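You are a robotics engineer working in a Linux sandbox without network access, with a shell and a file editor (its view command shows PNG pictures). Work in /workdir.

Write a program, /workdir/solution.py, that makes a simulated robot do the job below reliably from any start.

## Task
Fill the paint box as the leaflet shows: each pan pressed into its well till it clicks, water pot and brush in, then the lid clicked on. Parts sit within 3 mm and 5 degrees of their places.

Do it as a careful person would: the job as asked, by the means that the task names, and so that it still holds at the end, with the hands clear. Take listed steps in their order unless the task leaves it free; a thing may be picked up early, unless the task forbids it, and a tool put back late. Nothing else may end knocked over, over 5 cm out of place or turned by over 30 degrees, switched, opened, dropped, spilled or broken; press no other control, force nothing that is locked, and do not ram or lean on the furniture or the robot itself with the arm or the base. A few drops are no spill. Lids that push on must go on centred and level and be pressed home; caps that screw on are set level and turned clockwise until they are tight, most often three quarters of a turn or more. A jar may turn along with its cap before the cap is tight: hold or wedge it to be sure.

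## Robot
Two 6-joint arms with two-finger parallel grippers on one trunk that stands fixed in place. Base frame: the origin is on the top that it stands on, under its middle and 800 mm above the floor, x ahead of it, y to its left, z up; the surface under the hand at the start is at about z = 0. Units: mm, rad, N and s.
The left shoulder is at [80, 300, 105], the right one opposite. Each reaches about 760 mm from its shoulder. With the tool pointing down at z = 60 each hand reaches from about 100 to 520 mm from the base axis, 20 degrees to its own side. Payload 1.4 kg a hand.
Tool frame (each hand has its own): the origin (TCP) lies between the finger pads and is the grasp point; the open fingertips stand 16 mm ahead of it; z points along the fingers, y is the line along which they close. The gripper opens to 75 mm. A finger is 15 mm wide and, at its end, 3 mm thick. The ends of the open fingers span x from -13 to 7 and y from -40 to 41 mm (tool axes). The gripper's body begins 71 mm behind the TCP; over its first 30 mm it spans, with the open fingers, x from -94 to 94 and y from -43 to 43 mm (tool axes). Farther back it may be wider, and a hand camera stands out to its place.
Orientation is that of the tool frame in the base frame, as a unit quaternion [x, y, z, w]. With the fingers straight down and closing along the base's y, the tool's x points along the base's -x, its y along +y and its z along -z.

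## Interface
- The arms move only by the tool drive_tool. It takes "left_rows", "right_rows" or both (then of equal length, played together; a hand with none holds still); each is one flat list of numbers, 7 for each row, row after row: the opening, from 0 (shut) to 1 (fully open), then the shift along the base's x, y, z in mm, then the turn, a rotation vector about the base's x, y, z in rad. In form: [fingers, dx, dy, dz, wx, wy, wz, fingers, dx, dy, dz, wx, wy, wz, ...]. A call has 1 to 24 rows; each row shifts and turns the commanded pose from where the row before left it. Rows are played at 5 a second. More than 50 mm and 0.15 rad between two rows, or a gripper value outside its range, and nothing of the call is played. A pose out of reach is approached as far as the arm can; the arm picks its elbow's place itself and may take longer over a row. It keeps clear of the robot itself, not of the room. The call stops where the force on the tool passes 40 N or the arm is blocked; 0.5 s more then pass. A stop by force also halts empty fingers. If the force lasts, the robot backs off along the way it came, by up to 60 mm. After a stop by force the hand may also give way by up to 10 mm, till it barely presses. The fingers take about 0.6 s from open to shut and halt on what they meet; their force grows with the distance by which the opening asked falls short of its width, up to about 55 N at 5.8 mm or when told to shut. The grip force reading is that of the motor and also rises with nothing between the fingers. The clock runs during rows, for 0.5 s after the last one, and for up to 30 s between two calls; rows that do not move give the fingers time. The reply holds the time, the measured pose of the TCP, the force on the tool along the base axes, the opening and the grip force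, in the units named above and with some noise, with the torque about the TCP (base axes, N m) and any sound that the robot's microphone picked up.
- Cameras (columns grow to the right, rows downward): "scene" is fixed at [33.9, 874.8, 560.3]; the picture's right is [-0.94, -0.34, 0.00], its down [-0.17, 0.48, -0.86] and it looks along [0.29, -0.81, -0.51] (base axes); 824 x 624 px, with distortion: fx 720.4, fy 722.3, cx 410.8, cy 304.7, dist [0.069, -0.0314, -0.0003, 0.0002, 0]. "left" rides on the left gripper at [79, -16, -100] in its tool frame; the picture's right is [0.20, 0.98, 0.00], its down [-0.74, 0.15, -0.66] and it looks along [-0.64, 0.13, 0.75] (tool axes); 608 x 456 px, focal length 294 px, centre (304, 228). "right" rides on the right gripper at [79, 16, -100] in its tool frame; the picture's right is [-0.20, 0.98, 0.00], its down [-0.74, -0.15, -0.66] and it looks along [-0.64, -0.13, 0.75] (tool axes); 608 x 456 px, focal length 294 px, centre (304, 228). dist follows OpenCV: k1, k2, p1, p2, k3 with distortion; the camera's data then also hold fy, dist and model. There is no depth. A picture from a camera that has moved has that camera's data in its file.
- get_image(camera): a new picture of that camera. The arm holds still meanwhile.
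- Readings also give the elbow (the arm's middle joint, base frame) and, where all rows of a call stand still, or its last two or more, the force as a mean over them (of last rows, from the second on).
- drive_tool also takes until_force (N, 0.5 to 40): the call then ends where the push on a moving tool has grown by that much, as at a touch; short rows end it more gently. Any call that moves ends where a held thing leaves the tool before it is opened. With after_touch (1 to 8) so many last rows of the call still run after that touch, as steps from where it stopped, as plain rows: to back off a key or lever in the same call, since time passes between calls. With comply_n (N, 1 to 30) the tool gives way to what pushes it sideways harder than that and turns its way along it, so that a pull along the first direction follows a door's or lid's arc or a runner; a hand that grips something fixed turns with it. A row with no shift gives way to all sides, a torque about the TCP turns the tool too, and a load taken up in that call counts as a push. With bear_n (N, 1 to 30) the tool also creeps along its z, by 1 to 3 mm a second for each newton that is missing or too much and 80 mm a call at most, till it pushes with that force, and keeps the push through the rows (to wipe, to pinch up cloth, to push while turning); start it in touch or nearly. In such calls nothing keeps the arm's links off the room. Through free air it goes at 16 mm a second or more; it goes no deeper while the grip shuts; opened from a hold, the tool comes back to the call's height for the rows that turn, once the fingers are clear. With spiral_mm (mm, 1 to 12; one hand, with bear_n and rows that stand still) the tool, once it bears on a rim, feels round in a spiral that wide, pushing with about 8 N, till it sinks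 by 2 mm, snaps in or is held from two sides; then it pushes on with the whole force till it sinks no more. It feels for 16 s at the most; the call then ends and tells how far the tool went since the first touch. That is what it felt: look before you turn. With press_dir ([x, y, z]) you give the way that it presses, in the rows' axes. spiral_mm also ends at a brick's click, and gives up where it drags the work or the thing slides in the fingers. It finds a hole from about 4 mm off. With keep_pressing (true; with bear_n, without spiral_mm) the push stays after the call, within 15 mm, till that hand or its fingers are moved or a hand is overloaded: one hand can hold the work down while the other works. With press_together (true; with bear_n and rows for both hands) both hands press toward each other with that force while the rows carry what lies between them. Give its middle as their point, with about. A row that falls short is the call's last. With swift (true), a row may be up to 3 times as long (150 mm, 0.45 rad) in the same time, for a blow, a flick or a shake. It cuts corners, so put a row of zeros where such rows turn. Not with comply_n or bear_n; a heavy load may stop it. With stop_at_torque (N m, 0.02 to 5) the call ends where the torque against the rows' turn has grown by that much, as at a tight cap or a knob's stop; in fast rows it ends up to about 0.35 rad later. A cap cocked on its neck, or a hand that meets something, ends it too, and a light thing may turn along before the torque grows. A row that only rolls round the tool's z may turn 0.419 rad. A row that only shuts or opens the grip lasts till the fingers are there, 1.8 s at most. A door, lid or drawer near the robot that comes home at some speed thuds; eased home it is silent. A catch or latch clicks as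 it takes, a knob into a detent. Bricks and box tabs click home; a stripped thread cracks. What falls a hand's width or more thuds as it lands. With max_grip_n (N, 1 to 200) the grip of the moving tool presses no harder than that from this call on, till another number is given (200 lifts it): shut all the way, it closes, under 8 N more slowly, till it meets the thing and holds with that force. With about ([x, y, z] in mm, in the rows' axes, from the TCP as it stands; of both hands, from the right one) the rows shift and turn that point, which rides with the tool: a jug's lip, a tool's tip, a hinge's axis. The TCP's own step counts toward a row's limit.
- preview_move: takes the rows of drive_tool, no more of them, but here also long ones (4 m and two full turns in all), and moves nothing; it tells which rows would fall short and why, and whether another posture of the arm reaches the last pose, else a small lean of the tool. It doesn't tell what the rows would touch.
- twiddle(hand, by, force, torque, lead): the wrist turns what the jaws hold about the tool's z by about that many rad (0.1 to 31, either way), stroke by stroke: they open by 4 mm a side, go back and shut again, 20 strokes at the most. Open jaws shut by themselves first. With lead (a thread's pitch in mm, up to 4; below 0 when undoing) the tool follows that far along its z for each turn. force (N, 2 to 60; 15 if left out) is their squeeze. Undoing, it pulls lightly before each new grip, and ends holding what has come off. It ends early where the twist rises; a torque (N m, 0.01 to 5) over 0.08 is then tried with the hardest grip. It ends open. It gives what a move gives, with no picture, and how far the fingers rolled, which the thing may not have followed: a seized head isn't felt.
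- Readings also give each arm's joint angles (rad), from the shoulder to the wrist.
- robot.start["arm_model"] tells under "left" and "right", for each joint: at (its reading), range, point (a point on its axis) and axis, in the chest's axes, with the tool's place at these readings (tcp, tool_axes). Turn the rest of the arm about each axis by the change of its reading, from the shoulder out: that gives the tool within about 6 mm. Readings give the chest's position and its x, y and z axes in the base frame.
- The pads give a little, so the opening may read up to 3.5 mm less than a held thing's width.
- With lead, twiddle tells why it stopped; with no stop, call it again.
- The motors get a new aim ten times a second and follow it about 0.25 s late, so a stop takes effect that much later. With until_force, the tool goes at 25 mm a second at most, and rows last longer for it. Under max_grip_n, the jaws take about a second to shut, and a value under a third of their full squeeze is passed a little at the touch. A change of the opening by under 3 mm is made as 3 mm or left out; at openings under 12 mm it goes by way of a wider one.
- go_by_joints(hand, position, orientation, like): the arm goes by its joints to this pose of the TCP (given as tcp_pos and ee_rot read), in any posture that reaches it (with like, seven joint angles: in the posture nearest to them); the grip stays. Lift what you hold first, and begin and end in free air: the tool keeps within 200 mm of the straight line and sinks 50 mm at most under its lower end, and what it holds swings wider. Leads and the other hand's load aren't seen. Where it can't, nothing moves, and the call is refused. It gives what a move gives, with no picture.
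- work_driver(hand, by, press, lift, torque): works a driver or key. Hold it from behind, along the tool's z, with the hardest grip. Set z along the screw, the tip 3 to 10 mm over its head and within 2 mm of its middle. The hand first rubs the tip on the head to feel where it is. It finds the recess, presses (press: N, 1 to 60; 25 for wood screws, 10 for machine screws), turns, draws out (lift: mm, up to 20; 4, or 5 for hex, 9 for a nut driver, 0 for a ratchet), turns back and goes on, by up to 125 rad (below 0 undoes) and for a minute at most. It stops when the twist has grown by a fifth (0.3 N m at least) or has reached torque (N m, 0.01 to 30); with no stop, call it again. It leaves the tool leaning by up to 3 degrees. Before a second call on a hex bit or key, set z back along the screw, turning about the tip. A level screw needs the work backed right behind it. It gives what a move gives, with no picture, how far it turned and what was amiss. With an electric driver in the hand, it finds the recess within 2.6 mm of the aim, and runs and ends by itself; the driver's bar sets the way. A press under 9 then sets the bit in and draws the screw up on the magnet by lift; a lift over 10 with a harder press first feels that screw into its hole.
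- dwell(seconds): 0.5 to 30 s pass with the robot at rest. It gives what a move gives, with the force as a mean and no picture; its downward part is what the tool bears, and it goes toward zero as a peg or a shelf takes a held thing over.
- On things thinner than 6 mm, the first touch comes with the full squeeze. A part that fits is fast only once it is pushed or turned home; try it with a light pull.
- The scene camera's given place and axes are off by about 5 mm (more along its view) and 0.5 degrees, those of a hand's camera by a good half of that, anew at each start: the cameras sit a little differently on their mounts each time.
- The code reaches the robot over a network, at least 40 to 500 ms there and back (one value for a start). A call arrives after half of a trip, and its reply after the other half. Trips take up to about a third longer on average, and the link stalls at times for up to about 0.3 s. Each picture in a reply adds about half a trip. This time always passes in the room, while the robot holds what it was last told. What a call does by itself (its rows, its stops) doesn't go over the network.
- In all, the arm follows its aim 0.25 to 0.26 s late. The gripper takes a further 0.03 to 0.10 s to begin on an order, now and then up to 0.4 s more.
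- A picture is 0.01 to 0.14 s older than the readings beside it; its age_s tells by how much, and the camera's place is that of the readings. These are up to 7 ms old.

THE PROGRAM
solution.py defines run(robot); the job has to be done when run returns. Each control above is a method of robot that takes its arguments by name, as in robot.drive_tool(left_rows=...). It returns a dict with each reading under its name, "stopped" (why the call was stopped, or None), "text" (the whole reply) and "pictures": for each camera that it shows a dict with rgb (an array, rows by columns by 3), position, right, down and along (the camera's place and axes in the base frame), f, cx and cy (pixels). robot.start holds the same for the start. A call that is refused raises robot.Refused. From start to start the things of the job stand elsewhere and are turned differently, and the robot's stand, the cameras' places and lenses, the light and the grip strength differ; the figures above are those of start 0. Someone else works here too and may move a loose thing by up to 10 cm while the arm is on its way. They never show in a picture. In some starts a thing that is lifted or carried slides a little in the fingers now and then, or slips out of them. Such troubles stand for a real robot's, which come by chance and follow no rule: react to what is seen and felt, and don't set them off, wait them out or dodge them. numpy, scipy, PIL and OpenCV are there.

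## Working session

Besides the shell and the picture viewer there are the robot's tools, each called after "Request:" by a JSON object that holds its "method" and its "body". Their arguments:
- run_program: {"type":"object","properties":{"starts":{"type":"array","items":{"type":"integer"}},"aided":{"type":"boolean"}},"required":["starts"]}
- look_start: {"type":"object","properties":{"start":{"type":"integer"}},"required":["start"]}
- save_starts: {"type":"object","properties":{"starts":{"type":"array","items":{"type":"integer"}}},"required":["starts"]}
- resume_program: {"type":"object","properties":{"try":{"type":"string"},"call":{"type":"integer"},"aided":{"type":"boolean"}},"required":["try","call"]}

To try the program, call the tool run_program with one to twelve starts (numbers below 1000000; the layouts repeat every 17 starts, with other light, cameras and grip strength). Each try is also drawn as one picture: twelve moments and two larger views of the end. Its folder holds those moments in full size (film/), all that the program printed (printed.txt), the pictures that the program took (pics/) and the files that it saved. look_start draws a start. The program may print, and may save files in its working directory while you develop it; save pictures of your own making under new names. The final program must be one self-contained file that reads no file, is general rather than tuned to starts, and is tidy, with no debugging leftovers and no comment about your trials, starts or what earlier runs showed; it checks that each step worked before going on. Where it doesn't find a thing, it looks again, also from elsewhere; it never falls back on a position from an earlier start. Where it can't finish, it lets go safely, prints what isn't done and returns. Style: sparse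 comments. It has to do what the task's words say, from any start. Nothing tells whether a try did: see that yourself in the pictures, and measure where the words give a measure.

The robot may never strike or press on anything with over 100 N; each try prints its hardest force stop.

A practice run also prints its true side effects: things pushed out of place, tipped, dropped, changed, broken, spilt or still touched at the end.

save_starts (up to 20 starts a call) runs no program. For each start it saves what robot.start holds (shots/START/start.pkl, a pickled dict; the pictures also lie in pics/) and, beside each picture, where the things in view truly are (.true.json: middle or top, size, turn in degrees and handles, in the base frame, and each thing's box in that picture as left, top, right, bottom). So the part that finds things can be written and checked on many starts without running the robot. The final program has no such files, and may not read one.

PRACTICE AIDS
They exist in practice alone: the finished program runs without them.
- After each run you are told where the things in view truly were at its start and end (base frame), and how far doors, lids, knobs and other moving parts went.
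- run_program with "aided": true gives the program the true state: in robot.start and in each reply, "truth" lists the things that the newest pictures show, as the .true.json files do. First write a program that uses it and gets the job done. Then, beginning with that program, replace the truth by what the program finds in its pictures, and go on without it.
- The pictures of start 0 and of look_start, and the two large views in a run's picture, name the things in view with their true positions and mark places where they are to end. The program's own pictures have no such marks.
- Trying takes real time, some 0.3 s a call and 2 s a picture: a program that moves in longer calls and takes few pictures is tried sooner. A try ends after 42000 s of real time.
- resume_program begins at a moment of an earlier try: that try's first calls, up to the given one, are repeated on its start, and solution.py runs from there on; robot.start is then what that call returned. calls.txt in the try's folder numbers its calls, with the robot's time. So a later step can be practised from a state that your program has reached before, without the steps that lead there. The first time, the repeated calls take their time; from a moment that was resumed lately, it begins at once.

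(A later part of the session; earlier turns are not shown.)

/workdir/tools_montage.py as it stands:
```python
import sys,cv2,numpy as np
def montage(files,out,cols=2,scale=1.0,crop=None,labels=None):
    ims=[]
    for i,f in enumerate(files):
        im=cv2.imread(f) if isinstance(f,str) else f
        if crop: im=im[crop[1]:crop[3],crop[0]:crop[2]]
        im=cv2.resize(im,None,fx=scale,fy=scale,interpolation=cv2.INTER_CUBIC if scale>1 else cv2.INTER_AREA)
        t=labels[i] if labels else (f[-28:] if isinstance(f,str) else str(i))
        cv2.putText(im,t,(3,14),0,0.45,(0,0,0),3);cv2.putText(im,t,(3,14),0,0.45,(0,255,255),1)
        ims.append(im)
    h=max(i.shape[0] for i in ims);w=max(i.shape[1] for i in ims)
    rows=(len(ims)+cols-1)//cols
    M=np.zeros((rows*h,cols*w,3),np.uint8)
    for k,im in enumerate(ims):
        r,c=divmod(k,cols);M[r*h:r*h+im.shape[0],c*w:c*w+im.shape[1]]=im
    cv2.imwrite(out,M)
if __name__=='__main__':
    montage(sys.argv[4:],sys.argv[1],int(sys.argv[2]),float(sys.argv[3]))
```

View /workdir/tmp/m.png

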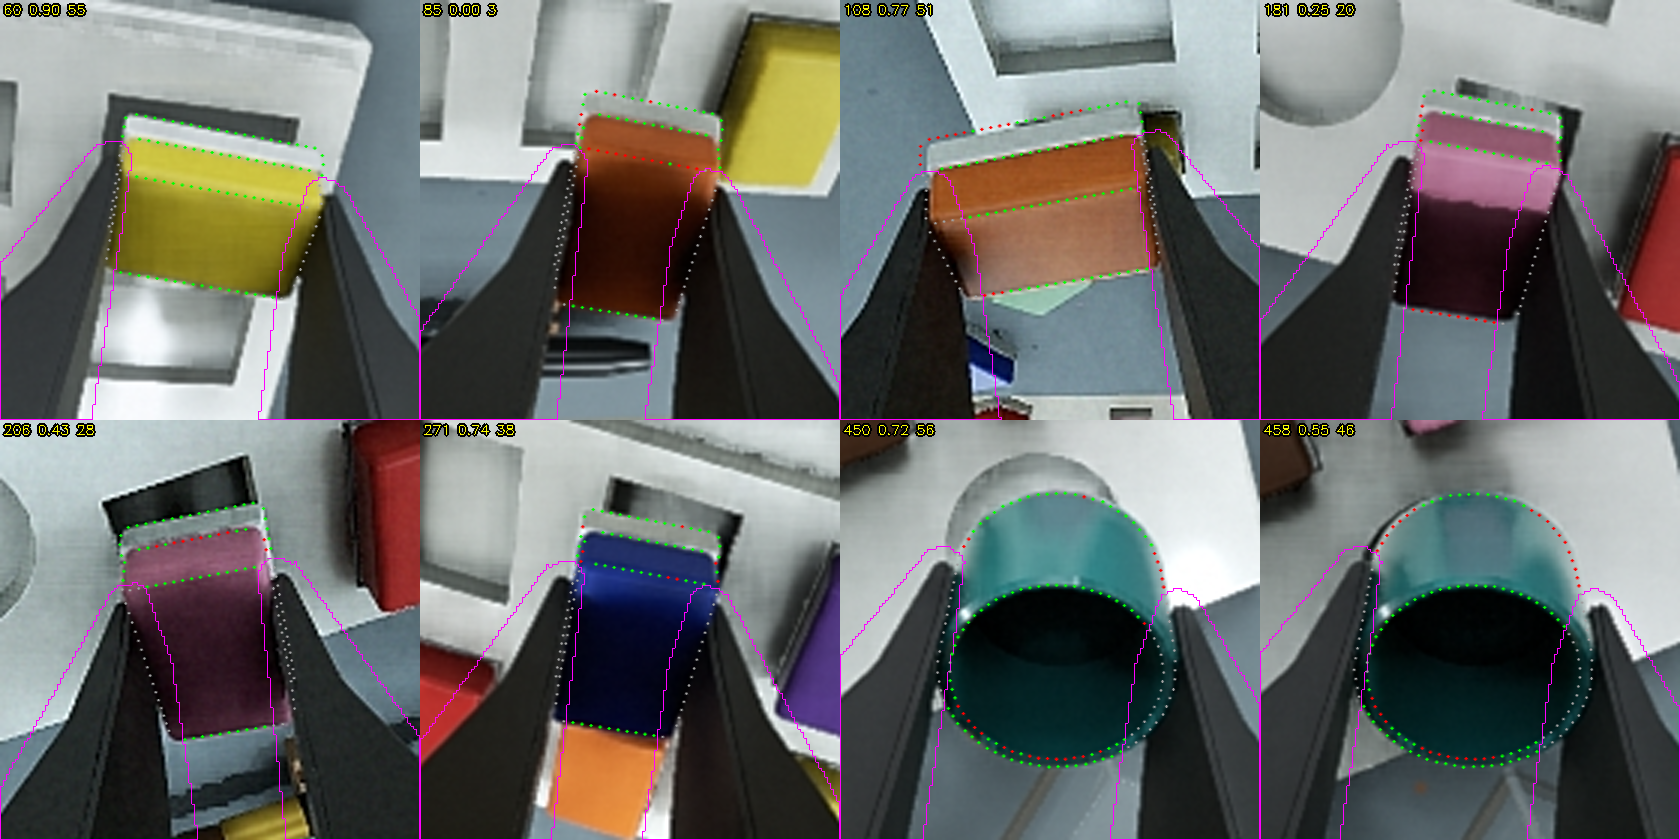

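```bash
cd /workdir && ls && wc -l src/*.py && cat mk.sh devhooks.py st.py
```

```text
__pycache__
boxfit0.py
data.py
dev.py
devhooks.py
devlog.py
ed.py
exp1.py
exp2.py
exp3.py
exp4.py
exp5.py
exp6.py
exp7.py
exp8.py
geo.py
grab.py
kin.py
kin_only.py
layouts.py
mk.sh
pics
pics.py
rd.py
runs
shots
solution.py
src
st.py
start0
t1.py
t10.py
t11.py
t12.py
t13.py
t14.py
t15.py
t16.py
t17.py
t18.py
t19.py
t2.py
t20.py
t21.py
t22.py
t23.py
t24.py
t3.py
t4.py
t5.py
t6.py
t7.py
t8.py
t9.py
tmp
tools_montage.py
  126 src/a_base.py
  239 src/b_arm.py
  126 src/c_view.py
  170 src/d_box.py
  320 src/e_things.py
  228 src/f_bench.py
  300 src/g_job.py
 1509 total
#!/bin/bash
cd /workdir
if [ "$1" = final ]; then cat src/*.py > solution.py; else cat src/*.py devhooks.py $1 > solution.py; fi
python -m py_compile solution.py

import time as _time,traceback as _tb
np.set_printoptions(precision=1,suppress=True,linewidth=200)
_out=open('trace.txt','w');_R=[None];_t0=_time.process_time();_true={}
def _p(*a):
    print(f'[{_R[0]._n} {_R[0].time:.0f}s]',*a,file=_out,flush=True)
def _T(T):return 'None' if T is None else f'{T[:3,3]} h{heading(T):.0f} l{lean(T):.0f}'
def _d(A,B):return offset(A,B)*[1,1,1,57.3,57.3,57.3]
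def _tr(thing):
    k={'water pot':'little','brush':'short','lid':'paint box lid'}.get(thing.name,thing.name.split()[0]);t=[t for n,t in _R[0].truth.items() if n.startswith(k)]
    return f"true {t[0]['centre']} h{t[0]['yaw']} l{t[0]['tilt']}" if t else ''
def _hook(cls,name,after=None,before=None):
    f=getattr(cls,name)
    def g(self,*a,**k):
        b=before(self,*a,**k) if before else None
        try:r=f(self,*a,**k)
        except Trouble as e:
            _p('  !!',name,e);raise
        if after:after(self,r,b,*a,**k)
        return r
    setattr(cls,name,g)
_hook(Bench,'explore',lambda s,r,b:[_p('box',_T(s.box),'board',_T(s.board),[(a.bias*1000,a.mount[:3,3]-a.read_mount[:3,3],a.white*100) for a in s.arms])]+[_p(' ',t.name,_T(s.where(t)),[round(x.mark,2) for x in t.leads],_tr(t)) for t in s.things])
_hook(Bench,'find',lambda s,r,b,t:_p('FOUND',t.name,_T(r),round(t.leads[0].mark,2),_tr(t)))
_hook(Bench,'notice',lambda s,r,b,v,w=None:w and _p('  notice',[(_T(x.T),round(x.mark,2),round(x.edges)) for x in w.leads if x.eye is v.eye]))
_hook(Bench,'survey',lambda s,r,b,a,j=0:_p('survey',a.side))
_hook(Bench,'sight_box',lambda s,r,b,*a,**k:_p('   box',None if r is None else _d(b,r),_fb[0]),lambda s,*a,**k:s.box)
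_fb=[0];_fit_box=fit_box
def fit_box(*a,**k):
    r=_fit_box(*a,**k);_fb[0]=(r[1],round(float(r[2]),2));return r
_hook(Planner,'plan',lambda s,r,b,T:_p('plan',r[0].side,'g',r[1],'w',round(s.thing.width(r[1])),'pitch',round(180-lean(s.thing.grasps[r[1]])),'picklean',round(180-lean(T@s.thing.grasps[r[1]])),'seat' if r[2] is not None else 'put '+_T(r[3]),f'{_time.process_time()-b:.1f}s'),lambda *a:_time.process_time())
_hook(Job,'pick',lambda s,r,b,a,t,T,g:_p(' picked gap',a.gap,'hold-nominal',_d(inv(t.grasps[g]),a.hold)))
_hook(Job,'view_load',lambda s,r,b,a:_p('  hold',_d(b,a.hold),round(a.load.fit(a.view(r.picture,r.q,r.gap),a.tool@a.hold,Prior(a.tool@a.hold,.1,.1)).mark,2),_T(a.tool@a.hold),_tr(a.load)),lambda s,a:a.hold)
_hook(Arm,'press',lambda s,r,b,*a:_p('  press',r,s.reply[s.side+'_force'],_tr(s.load) if s.load else ''))
_hook(Job,'let_go',lambda s,r,b,a,*x:_p(' let go',_tr(b)),lambda s,a,*x:[_p('  at',_d(s.bench.box@a.load.seat,a.load.like(a.tool@a.hold,s.bench.box@a.load.seat)),_tr(a.load)),a.load][1])
_hook(Job,'misfit',lambda s,r,b,t,v:_p('  misfit',round(float(r),2),_tr(t)))
_hook(Job,'finish',lambda s,r,b,t,a=None:_p('FINISH',t.name,r,'clicked',t.clicked,f'cpu {_time.process_time()-_t0:.0f}'))
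for _n in('insert','put_down','push_home','recover','set_aside'):_hook(Job,_n,None,lambda s,*a,_n=_n:_p(' >',_n))
class _Log:
    def __init__(s,r,dump=True):
        import pickle;s._pk=pickle
        s._r=r;s.start=r.start;s.Refused=r.Refused;s._n=0;s.time=0;s.truth={t['name']:t for t in r.start.get('truth') or []}
        s._f=open('log.pkl','wb') if dump else None;s._dump('start',{},r.start)
    def _dump(s,*e):
        if s._f:s._pk.dump(e,s._f);s._f.flush()
    def __getattr__(s,name):
        fn=getattr(s._r,name)
        def call(**k):
            r=fn(**k);s._n+=1;s._dump(name,k,r);s.time=r.get('time',s.time)
            s.truth.update({t['name']:t for t in r.get('truth') or []})
            h=[l for l in r['text'].split('\n') if 'heard' in l]
            if h or r.get('stopped'):_p('   *',h,r.get('stopped'),[r.get(x+'_force') for x in('left','right')])
            return r
        return call
_run=run
def run(robot,dump=True):
    _R[0]=_Log(robot,dump)
    try:_run(_R[0])
    except Exception:_p(_tb.format_exc());raise
    _p('end cpu',round(_time.process_time()-_t0))
import glob,sys,pickle,json,time
from tools_montage import montage
for _f in sorted(glob.glob('/workdir/src/*.py')): exec(compile(open(_f).read(),_f,'exec'))
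np.set_printoptions(precision=1,suppress=True,linewidth=200)
class Fake:
    def __init__(s,st):s.start=st
def states(run):return pickle.load(open(glob.glob('/workdir/runs/'+run+'*')[0]+'/states.pkl','rb'))
def restore(st,s):
    j=Job(Fake(st));b=j.bench;a=b.arms[s['side']=='right']
    for x,bias in zip(b.arms,s['biases']):x.bias=bias.copy()
    a.q,a.gap,a.mount,a.white,a.hold=s['q'],s['gap'],s['mount'],s['white'],s['hold'];a.width=a.gap
    b.named={t.name:t for t in b.things};a.load=b.named.get(s['load']);b.busy=a
    if s['box'] is not None:b.calibration=Calibration(b.arms,s['box']);b.calibration.P=s['P'].copy()
    for t in b.things:
        t.seated=t.name in s['seated'];T=s['where'].get(t.name)
        if T is not None and not t.seated:t.leads=[Sighting(T,.6,0,T[:3,3])]
    a.look=lambda:a.view(s['picture'],s['q'],s['gap'])
    return j,b,a,a.look()
def true(s,name):
    k={'water pot':'little','brush':'short','lid':'paint box lid'}.get(name,name.split()[0]);return [t for n,t in s['truth'].items() if n.startswith(k)][0]
def bgr(v):return np.ascontiguousarray(np.asarray(v.picture['rgb'])[...,::-1])
def dots(im,uv,c,s=1,o=0,r=1.):
    for x in (uv-o+.5)*s-.5:
        if abs(x).max()<5000:cv2.circle(im,tuple(int(k*16) for k in x),int(16*r),c,-1,cv2.LINE_AA,4)
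def zoom(v,p,r,s,th=None,T=None,mask=True):
    u=np.round(v.project(p)).astype(int).clip(-200,800)-r;cut=lambda im:cv2.copyMakeBorder(im,500,500,500,500,cv2.BORDER_CONSTANT)[u[1]+500:u[1]+500+2*r,u[0]+500:u[0]+500+2*r]
    im=cv2.resize(cut(bgr(v)),None,fx=s,fy=s,interpolation=cv2.INTER_CUBIC)
    if mask:cv2.drawContours(im,cv2.findContours(cv2.resize(cut(v.hidden),None,fx=s,fy=s,interpolation=cv2.INTER_NEAREST),cv2.RETR_LIST,cv2.CHAIN_APPROX_NONE)[0],-1,(255,0,255),1)
    if T is not None:
        P,f,n,w,c=th.find_edges(v,T,2);x=v.project(apply(T,P));ok=(c>.5)&(abs(((x-f)*n).sum(1))<1)
        dots(im,x[(w>0)&ok],(0,255,0),s,u);dots(im,x[(w>0)&~ok],(0,0,255),s,u);dots(im,x[w==0],(160,160,160),s,u,.7)
    return im
def fT(T):return 'None' if T is None else f'{T[:3,3]} h{heading(T):.0f} l{lean(T):.1f}'
def dT(A,B):return offset(A,B)*[1,1,1,57.3,57.3,57.3]
```

```bash
cd /workdir && cat src/a_base.py src/b_arm.py
```

```text
"""Fills the paint box: eight pans, the water pot, the brush and the lid. Units: mm, rad, N."""
import collections
import contextlib
import itertools
import re

import cv2
import numpy as np
from scipy.spatial.transform import Rotation

EX, EY, EZ = np.eye(3)


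class Trouble(Exception):
    """A step did not work."""


def pose(p=(0, 0, 0), R=None):
    T = np.eye(4)
    T[:3, 3] = p
    if R is not None:
        T[:3, :3] = R
    return T


def spin(w):
    return Rotation.from_rotvec(w).as_matrix()


def turn(axis, degrees):
    return pose(R=spin(np.asarray(axis, float) * np.radians(degrees)))


def rotvec(R):
    return Rotation.from_matrix(R).as_rotvec()


def turns(axis, degrees):
    return np.array([turn(axis, a) for a in degrees])


def products(A, B):
    return (np.asarray(A)[:, None] @ np.asarray(B)[None]).reshape(-1, 4, 4)


def inv(T):
    return pose(-T[:3, :3].T @ T[:3, 3], T[:3, :3].T)


def apply(T, P):
    return np.asarray(P, float) @ T[:3, :3].T + T[:3, 3]


def apply_all(poses, P):
    return np.asarray(P, float) @ poses[..., :3, :3].swapaxes(-1, -2) + poses[..., None, :3, 3]


def offset(A, B):
    """Shift and turn, in world axes, that take pose A to pose B."""
    return np.r_[B[:3, 3] - A[:3, 3], rotvec(B[:3, :3] @ A[:3, :3].T)]


def nudged(T, d):
    return pose(T[:3, 3] + d[:3], spin(d[3:]) @ T[:3, :3])


def raised(T, dz):
    return pose((0, 0, dz)) @ T


def drawn_back(T, d):
    return T @ pose((0, 0, -d))


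def apart(A, B):
    """How far two poses differ, in mm and degrees."""
    d = offset(A, B)
    return np.array([norm(d[:3]), np.degrees(norm(d[3:]))])


def norm(v):
    return np.linalg.norm(v, axis=-1)


def unit(v):
    return v / np.maximum(norm(v), 1e-9)[..., None]


def heading(T):
    return np.degrees(np.arctan2(T[1, 0], T[0, 0]))


def lean(T):
    return np.degrees(np.arccos(np.clip(T[..., 2, 2], -1, 1)))


def flat(p, degrees):
    return pose(p) @ turn(EZ, degrees)


def ramp(x, low, high):
    return np.clip((x - low) / (high - low), 0, 1)


def corners(low, high):
    return np.array(list(itertools.product(*zip(low, high))), float)


def ring(radius, z, n=24):
    a = np.arange(n) * 2 * np.pi / n
    return np.c_[radius * np.cos(a), radius * np.sin(a), np.full(n, float(z))]


def box_distance(X, half):
    d = abs(X) - half
    return norm(np.maximum(d, 0)) + np.minimum(d.max(-1), 0)


DOWN = pose(R=np.diag([-1.0, 1, -1]))  # a tool that points down, its camera on the -x side


def picture_pose(picture):
    axes = np.array([picture["right"], picture["down"], picture["along"]], float).T
    return pose(picture["position"], spin(rotvec(axes)))


FINGER = np.array([(8, 0, 14), (8, 2, 14), (-7, 0, 16), (-7, 2, 16), (8, 6, -7), (8, 0, -60), (8, 22, -60),
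                   (-90, 0, -60), (-90, 10, -60)], float)  # corners, in the tool's frame with the jaws shut


def hand_points(gap):
    """Points all over the fingers and the underside of the hand."""
    P = []
    for z in (15, 9, 2, -6, -16, -28, -43, -60):
        rear, front = -7 - 1.1 * (15 - z), np.interp(z, (-60, -7, 15), (22, 6, 3))
        for s in np.linspace(0, 1, 3 + (15 - z) // 18):
            thick = front + s * (np.interp(z, (-60, 15), (10, 3)) - front)
            P += [(8 + s * (rear - 8), side * (gap / 2 + thick), z) for side in (1, -1)]
    P += itertools.product(np.linspace(-94, 94, 9), (-43, -15, 15, 43), [-71])
    return np.array(P + list(itertools.product([100], (-38, 0, 38), (-85, -115))), float)


class Arm:
    """One arm. Its poses are the best estimate of where the tool truly is, not the readings."""

    FRICTION = np.array([5.0, 16.5, 11.0, 9.5, 10.5, 9.5]) * 1e-3  # how far a joint trails its command
    FINE = np.array([2.0, 2.5, 2.5, 2.5, 2.5, 4.0]) * 1e-3  # smaller moves are not tried
    STIFFNESS = np.array([80.0, 80.0, 80.0, 10.0, 10.0, 10.0])  # N m / rad
    LEVER = np.array([1, 1, 1, 200.0, 200.0, 200.0])

    def __init__(self, robot, side):
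        self.robot, self.side = robot, side
        self.sign = 1 if side == "left" else -1
        model = robot.start["arm_model"][side]
        chest = pose(robot.start["chest position"], np.array(robot.start["chest axes"], float).T)
        self.used = [i for i, (low, high) in enumerate(model["range"]) if high > low]
        self.zero = np.array(model["at"])[self.used]
        self.low, self.high = np.array(model["range"])[self.used].T
        self.points = apply(chest, model["point"])[self.used]
        self.axes = unit(np.array(model["axis"])[self.used]) @ chest[:3, :3].T
        self.cross = np.array([np.cross(np.eye(3), a) for a in self.axes])
        self.home = chest @ pose(model["tcp"], spin(rotvec(np.array(model["tool_axes"]).T)))
        self.bias = np.zeros(6)
        self.grip = 1.0
        self.white = np.ones(3)
        self.load = self.hold = self.width = None  # the thing in the fingers, its pose in the tool's frame and its width
        self.clicks = 0
        self.take(robot.start)
        self.command = self.q.copy()
        self.read_mount = inv(self.fk(self.q)) @ picture_pose(robot.start["pictures"][side])
        self.mount = self.read_mount.copy()

    def chain(self, q):
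        """The tool's pose, and the joints' axes and places, for one set of joint angles or many."""
        a = np.asarray(q, float) - self.zero
        R, t = np.broadcast_to(np.eye(3), a.shape[:-1] + (3, 3)), np.zeros(a.shape[:-1] + (3,))
        axes, points = [], []
        for i, K in enumerate(self.cross):
            axes.append(R @ self.axes[i])
            points.append(R @ self.points[i] + t)
            angle = a[..., i, None, None]
            R = R @ (np.eye(3) + np.sin(angle) * K + (1 - np.cos(angle)) * (K @ K))
            t = points[-1] - R @ self.points[i]
        T = np.zeros(a.shape[:-1] + (4, 4))
        T[..., :3, :3], T[..., :3, 3], T[..., 3, 3] = R @ self.home[:3, :3], R @ self.home[:3, 3] + t, 1
        return T, np.stack(axes, -2), np.stack(points, -2)

    def fk(self, q):
        return self.chain(q)[0]

    def jacobian(self, q):
        T, axes, points = self.chain(q)
        return T, np.swapaxes(np.concatenate([np.cross(axes, T[..., None, :3, 3] - points), axes], -1), -1, -2)

    def ik(self, T, q=None):
        """Joint angles for one pose or many, without regard to limits, and how far they miss."""
        shape, T = np.shape(T)[:-2], np.reshape(T, (-1, 4, 4))
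        if q is None:
            d = T[:, :2, 3] - 45 * T[:, :2, 0] - 165 * T[:, :2, 2] - self.points[0, :2]
            bearing = np.arctan2(d[:, 1], d[:, 0])
            roll = np.arctan2(T[:, 0, 1], T[:, 1, 1]) + bearing
            q = np.zeros((len(T), 6)) + [0, 0.5, 1.5, 1.1, 1.57, 0]
            q[:, 0] = bearing * self.axes[0, 2]
            q[:, 5] = -((roll + np.pi) % (2 * np.pi) - np.pi) * np.sign(self.axes[5, 2])
        q, miss, todo = np.zeros((len(T), 6)) + q, np.zeros(len(T)), np.arange(len(T))
        for _ in range(20):
            now, J = self.jacobian(q[todo])
            e = np.c_[T[todo, :3, 3] - now[:, :3, 3], rotvec(T[todo, :3, :3] @ now[:, :3, :3].swapaxes(1, 2))] * self.LEVER
            miss[todo] = norm(e)
            J = J * self.LEVER[:, None]
            step = np.linalg.solve(J.swapaxes(1, 2) @ J + 60 * np.eye(6), J.swapaxes(1, 2) @ e[..., None])[..., 0]
            q[todo] += step * np.minimum(1, 0.4 / np.maximum(abs(step).max(1, keepdims=True), 1e-9))
            todo = todo[miss[todo] > 0.1]
            if not len(todo):
                break
        return q.reshape(shape + (6,)), miss.reshape(shape)

    def solve(self, T, q=None):
        """Readings at which the tool truly has pose T, and their room (rad) to the joints' ends and the robot."""
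        q, miss = self.ik(T, None if q is None else q + self.bias)
        q = q - self.bias
        room = np.minimum(q - self.low, self.high - q)
        room[..., 2] = np.minimum(room[..., 2], 0.5 * (q[..., 2] - 0.3))
        return q, np.where(miss < 0.5, np.minimum(room.min(-1), self.elbow_room(q) / 250), -1.0)

    def elbow_room(self, q):
        """How far the hand stays from the upper arm and from the post in the middle of the stand."""
        T, _, points = self.chain(q)
        X = apply_all(T, [(70, -20 * self.sign, -130), (0, 45, -60), (0, -45, -60), (-110, 40, -70), (-110, -40, -70)])
        shoulder, upper = points[..., 1:2, :], points[..., 2:3, :] - points[..., 1:2, :]
        s = np.clip(((X - shoulder) * upper).sum(-1) / (upper ** 2).sum(-1), 0, 1)
        return np.minimum(norm(X - shoulder - s[..., None] * upper) - 70, norm(X[..., :2]) - 64).min(-1)

    def take(self, reply):
        s = self.side
        read = pose(reply[s + "_tcp_pos"], Rotation.from_quat(reply[s + "_ee_rot"]).as_matrix())
        self.q = self.ik(read, np.array(reply[s + "_joint angles"])[self.used])[0]
        self.gap, self.reply = reply[s + "_finger_gap"], reply

    @property
    def tool(self):
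        return self.fk(self.q + self.bias)

    def sync(self):
        """Makes the commanded pose known again; the hand has to be free."""
        self.command = np.clip(self.q, self.low + 0.03, self.high - 0.03)
        T, like = self.fk(self.command), np.zeros(7)
        like[self.used] = self.command
        with contextlib.suppress(self.robot.Refused):
            self.take(self.robot.go_by_joints(hand=self.side, position=T[:3, 3].tolist(), like=like.tolist(),
                                              orientation=Rotation.from_matrix(T[:3, :3]).as_quat().tolist()))

    def send(self, commands, **options):
        """Plays joint commands, one a row."""
        commands = np.clip(commands, self.low + 0.004, self.high - 0.004)
        poses = self.fk(np.vstack([self.command, commands]))
        rows = []
        for A, B in zip(poses, poses[1:]):
            d = offset(A, B)
            n = int(max(norm(d[:3]) / 48, norm(d[3:]) / 0.145)) + 1
            rows += [[self.grip, *(d / n)]] * n
        for i in range(0, len(rows), 24):
            reply = self.robot.drive_tool(**{self.side + "_rows": np.ravel(rows[i:i + 24]).tolist()}, **options)
            self.take(reply)
            self.clicks += bool(re.search("heard:.*(snap|click)", reply["text"]))
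            if reply["stopped"] or "out of reach" in reply["text"]:
                self.command = self.q.copy()
                raise Trouble(f"the {self.side} hand was stopped: {reply['stopped'] or 'out of reach'}")
        self.command = commands[-1]

    def follow(self, path, still=2):
        """Runs along readings, each command leading by what the joint's friction will hold back."""
        lead, last, commands = self.command - self.q, self.q, []
        for q in path:
            way = np.sign(q - last)
            most = np.where(abs(q - self.q) < 0.015, 1.8, 1.0) * self.FRICTION
            moving = abs(q - last) > self.FINE
            lead = np.where(moving, way * np.clip(way * lead, self.FRICTION, most), np.clip(lead, -self.FRICTION, self.FRICTION))
            last = np.where(moving, q, last)
            commands.append(last + lead)
        self.send(commands + commands[-1:] * still)

    def move(self, goal, step=30.0, still=2):
        """Goes straight to a pose."""
        d = offset(self.tool, goal)
        n = int(max(norm(d[:3]) / step, norm(d[3:]) / min(0.12, step / 150))) + 1
        path, room = self.solve(np.array([nudged(self.tool, d * (i + 1) / n) for i in range(n)]), self.q)
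        if room.min() < -0.03:
            raise Trouble(f"the {self.side} hand cannot reach")
        self.follow(path, still)

    def rise(self, height):
        """Lifts the tool, leaning it outward where the reach ends."""
        q = self.at_height(self.q, self.tool[2, 3] + height)
        self.follow(np.linspace(self.q, q, int(height / 9) + 2)[1:])

    def place(self, goal, step=8.0, within=1.2, tries=3):
        """Moves, then trims the readings until they are within so many mm."""
        for _ in range(tries):
            self.move(goal, step)
            d = offset(self.tool, goal)
            if norm(d[:3]) < within and norm(d[3:]) < 0.012 * within:
                break

    def outward(self, point):
        """A frame at the point with its x pointing away from the shoulder."""
        dx, dy = point[:2] - self.points[0, :2]
        return flat(point, np.degrees(np.arctan2(dy, dx)))

    def at_height(self, q, height):
        """Readings for the same pose no lower than a height, leant outward as far as the reach needs."""
        T = self.fk(q + self.bias)
        if T[2, 3] > height - 1:
            return q
        T = raised(T, height - T[2, 3])
        F = self.outward(T[:3, 3])
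        options, room = self.solve(np.array([F @ turn(EY, -a) @ inv(F) @ T for a in range(0, 45, 3)]), q)
        return options[np.argmax(np.minimum(room, 0.04))]

    def route(self, goal, height):
        """Readings that lead up to a height, over and down to the readings given."""
        def between(a, b):
            n = int(max(norm(offset(self.fk(a), self.fk(b))[:3]) / 32, abs(b - a).max() / 0.13)) + 1
            return list(np.linspace(a, b, n + 1)[1:])

        up, over = self.at_height(self.q, height), self.at_height(goal, height)
        way = [self.at_height(q, height - 5) for q in between(up, over)]
        return np.array(between(self.q, up) + [up] + way + [over] + between(over, goal))

    def effort(self, force, point):
        """The change of command that makes a blocked tool push with this force at this point."""
        T, J = self.jacobian(self.q + self.bias)
        return (J[:3] + np.cross(J[3:].T, point - T[:3, 3]).T).T @ force / 1000 / self.STIFFNESS

    def press(self, point, forces):
        """Pushes down ever harder until something clicks, then eases off. Tells whether it clicked."""
        rest, push, clicks, last = self.command, self.effort(-EZ, point), self.clicks, 0
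        for force in forces:
            self.send([rest + push * f for f in ((last + force) / 2, force, force, force)])
            last = force
            if self.clicks > clicks:
                break
        self.send([rest + push * f for f in np.linspace(last, 0, 5)[1:]])
        return self.clicks > clicks

    def fingers(self, gap, force=None):
        self.grip = float(np.clip(gap / 75, 0, 1))
        self.send([self.command] * (6 if force else 3), **({"max_grip_n": force} if force else {}))

    def look(self):
        picture = self.robot.get_image(camera=self.side)["pictures"][self.side]
        self.q = self.ik(picture_pose(picture) @ inv(self.read_mount), self.q)[0]
        return self.view(picture, self.q, self.gap)

    def view(self, picture, q, gap):
        """The picture taken at these readings, with the hand itself marked as hiding the rest."""
        tool = self.fk(q + self.bias)
        view = View(picture, tool @ self.mount, self.white)
        view.arm, view.q, view.gap = self, q, gap
        for side in (1, -1):
            view.hide(apply(tool, (FINGER + [0, gap / 2, 0]) * [1, side, 1]), 3)
        view.hide(apply(tool, corners((-94, -60, -64), (2, 60, -75))), 3)
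        return view
```

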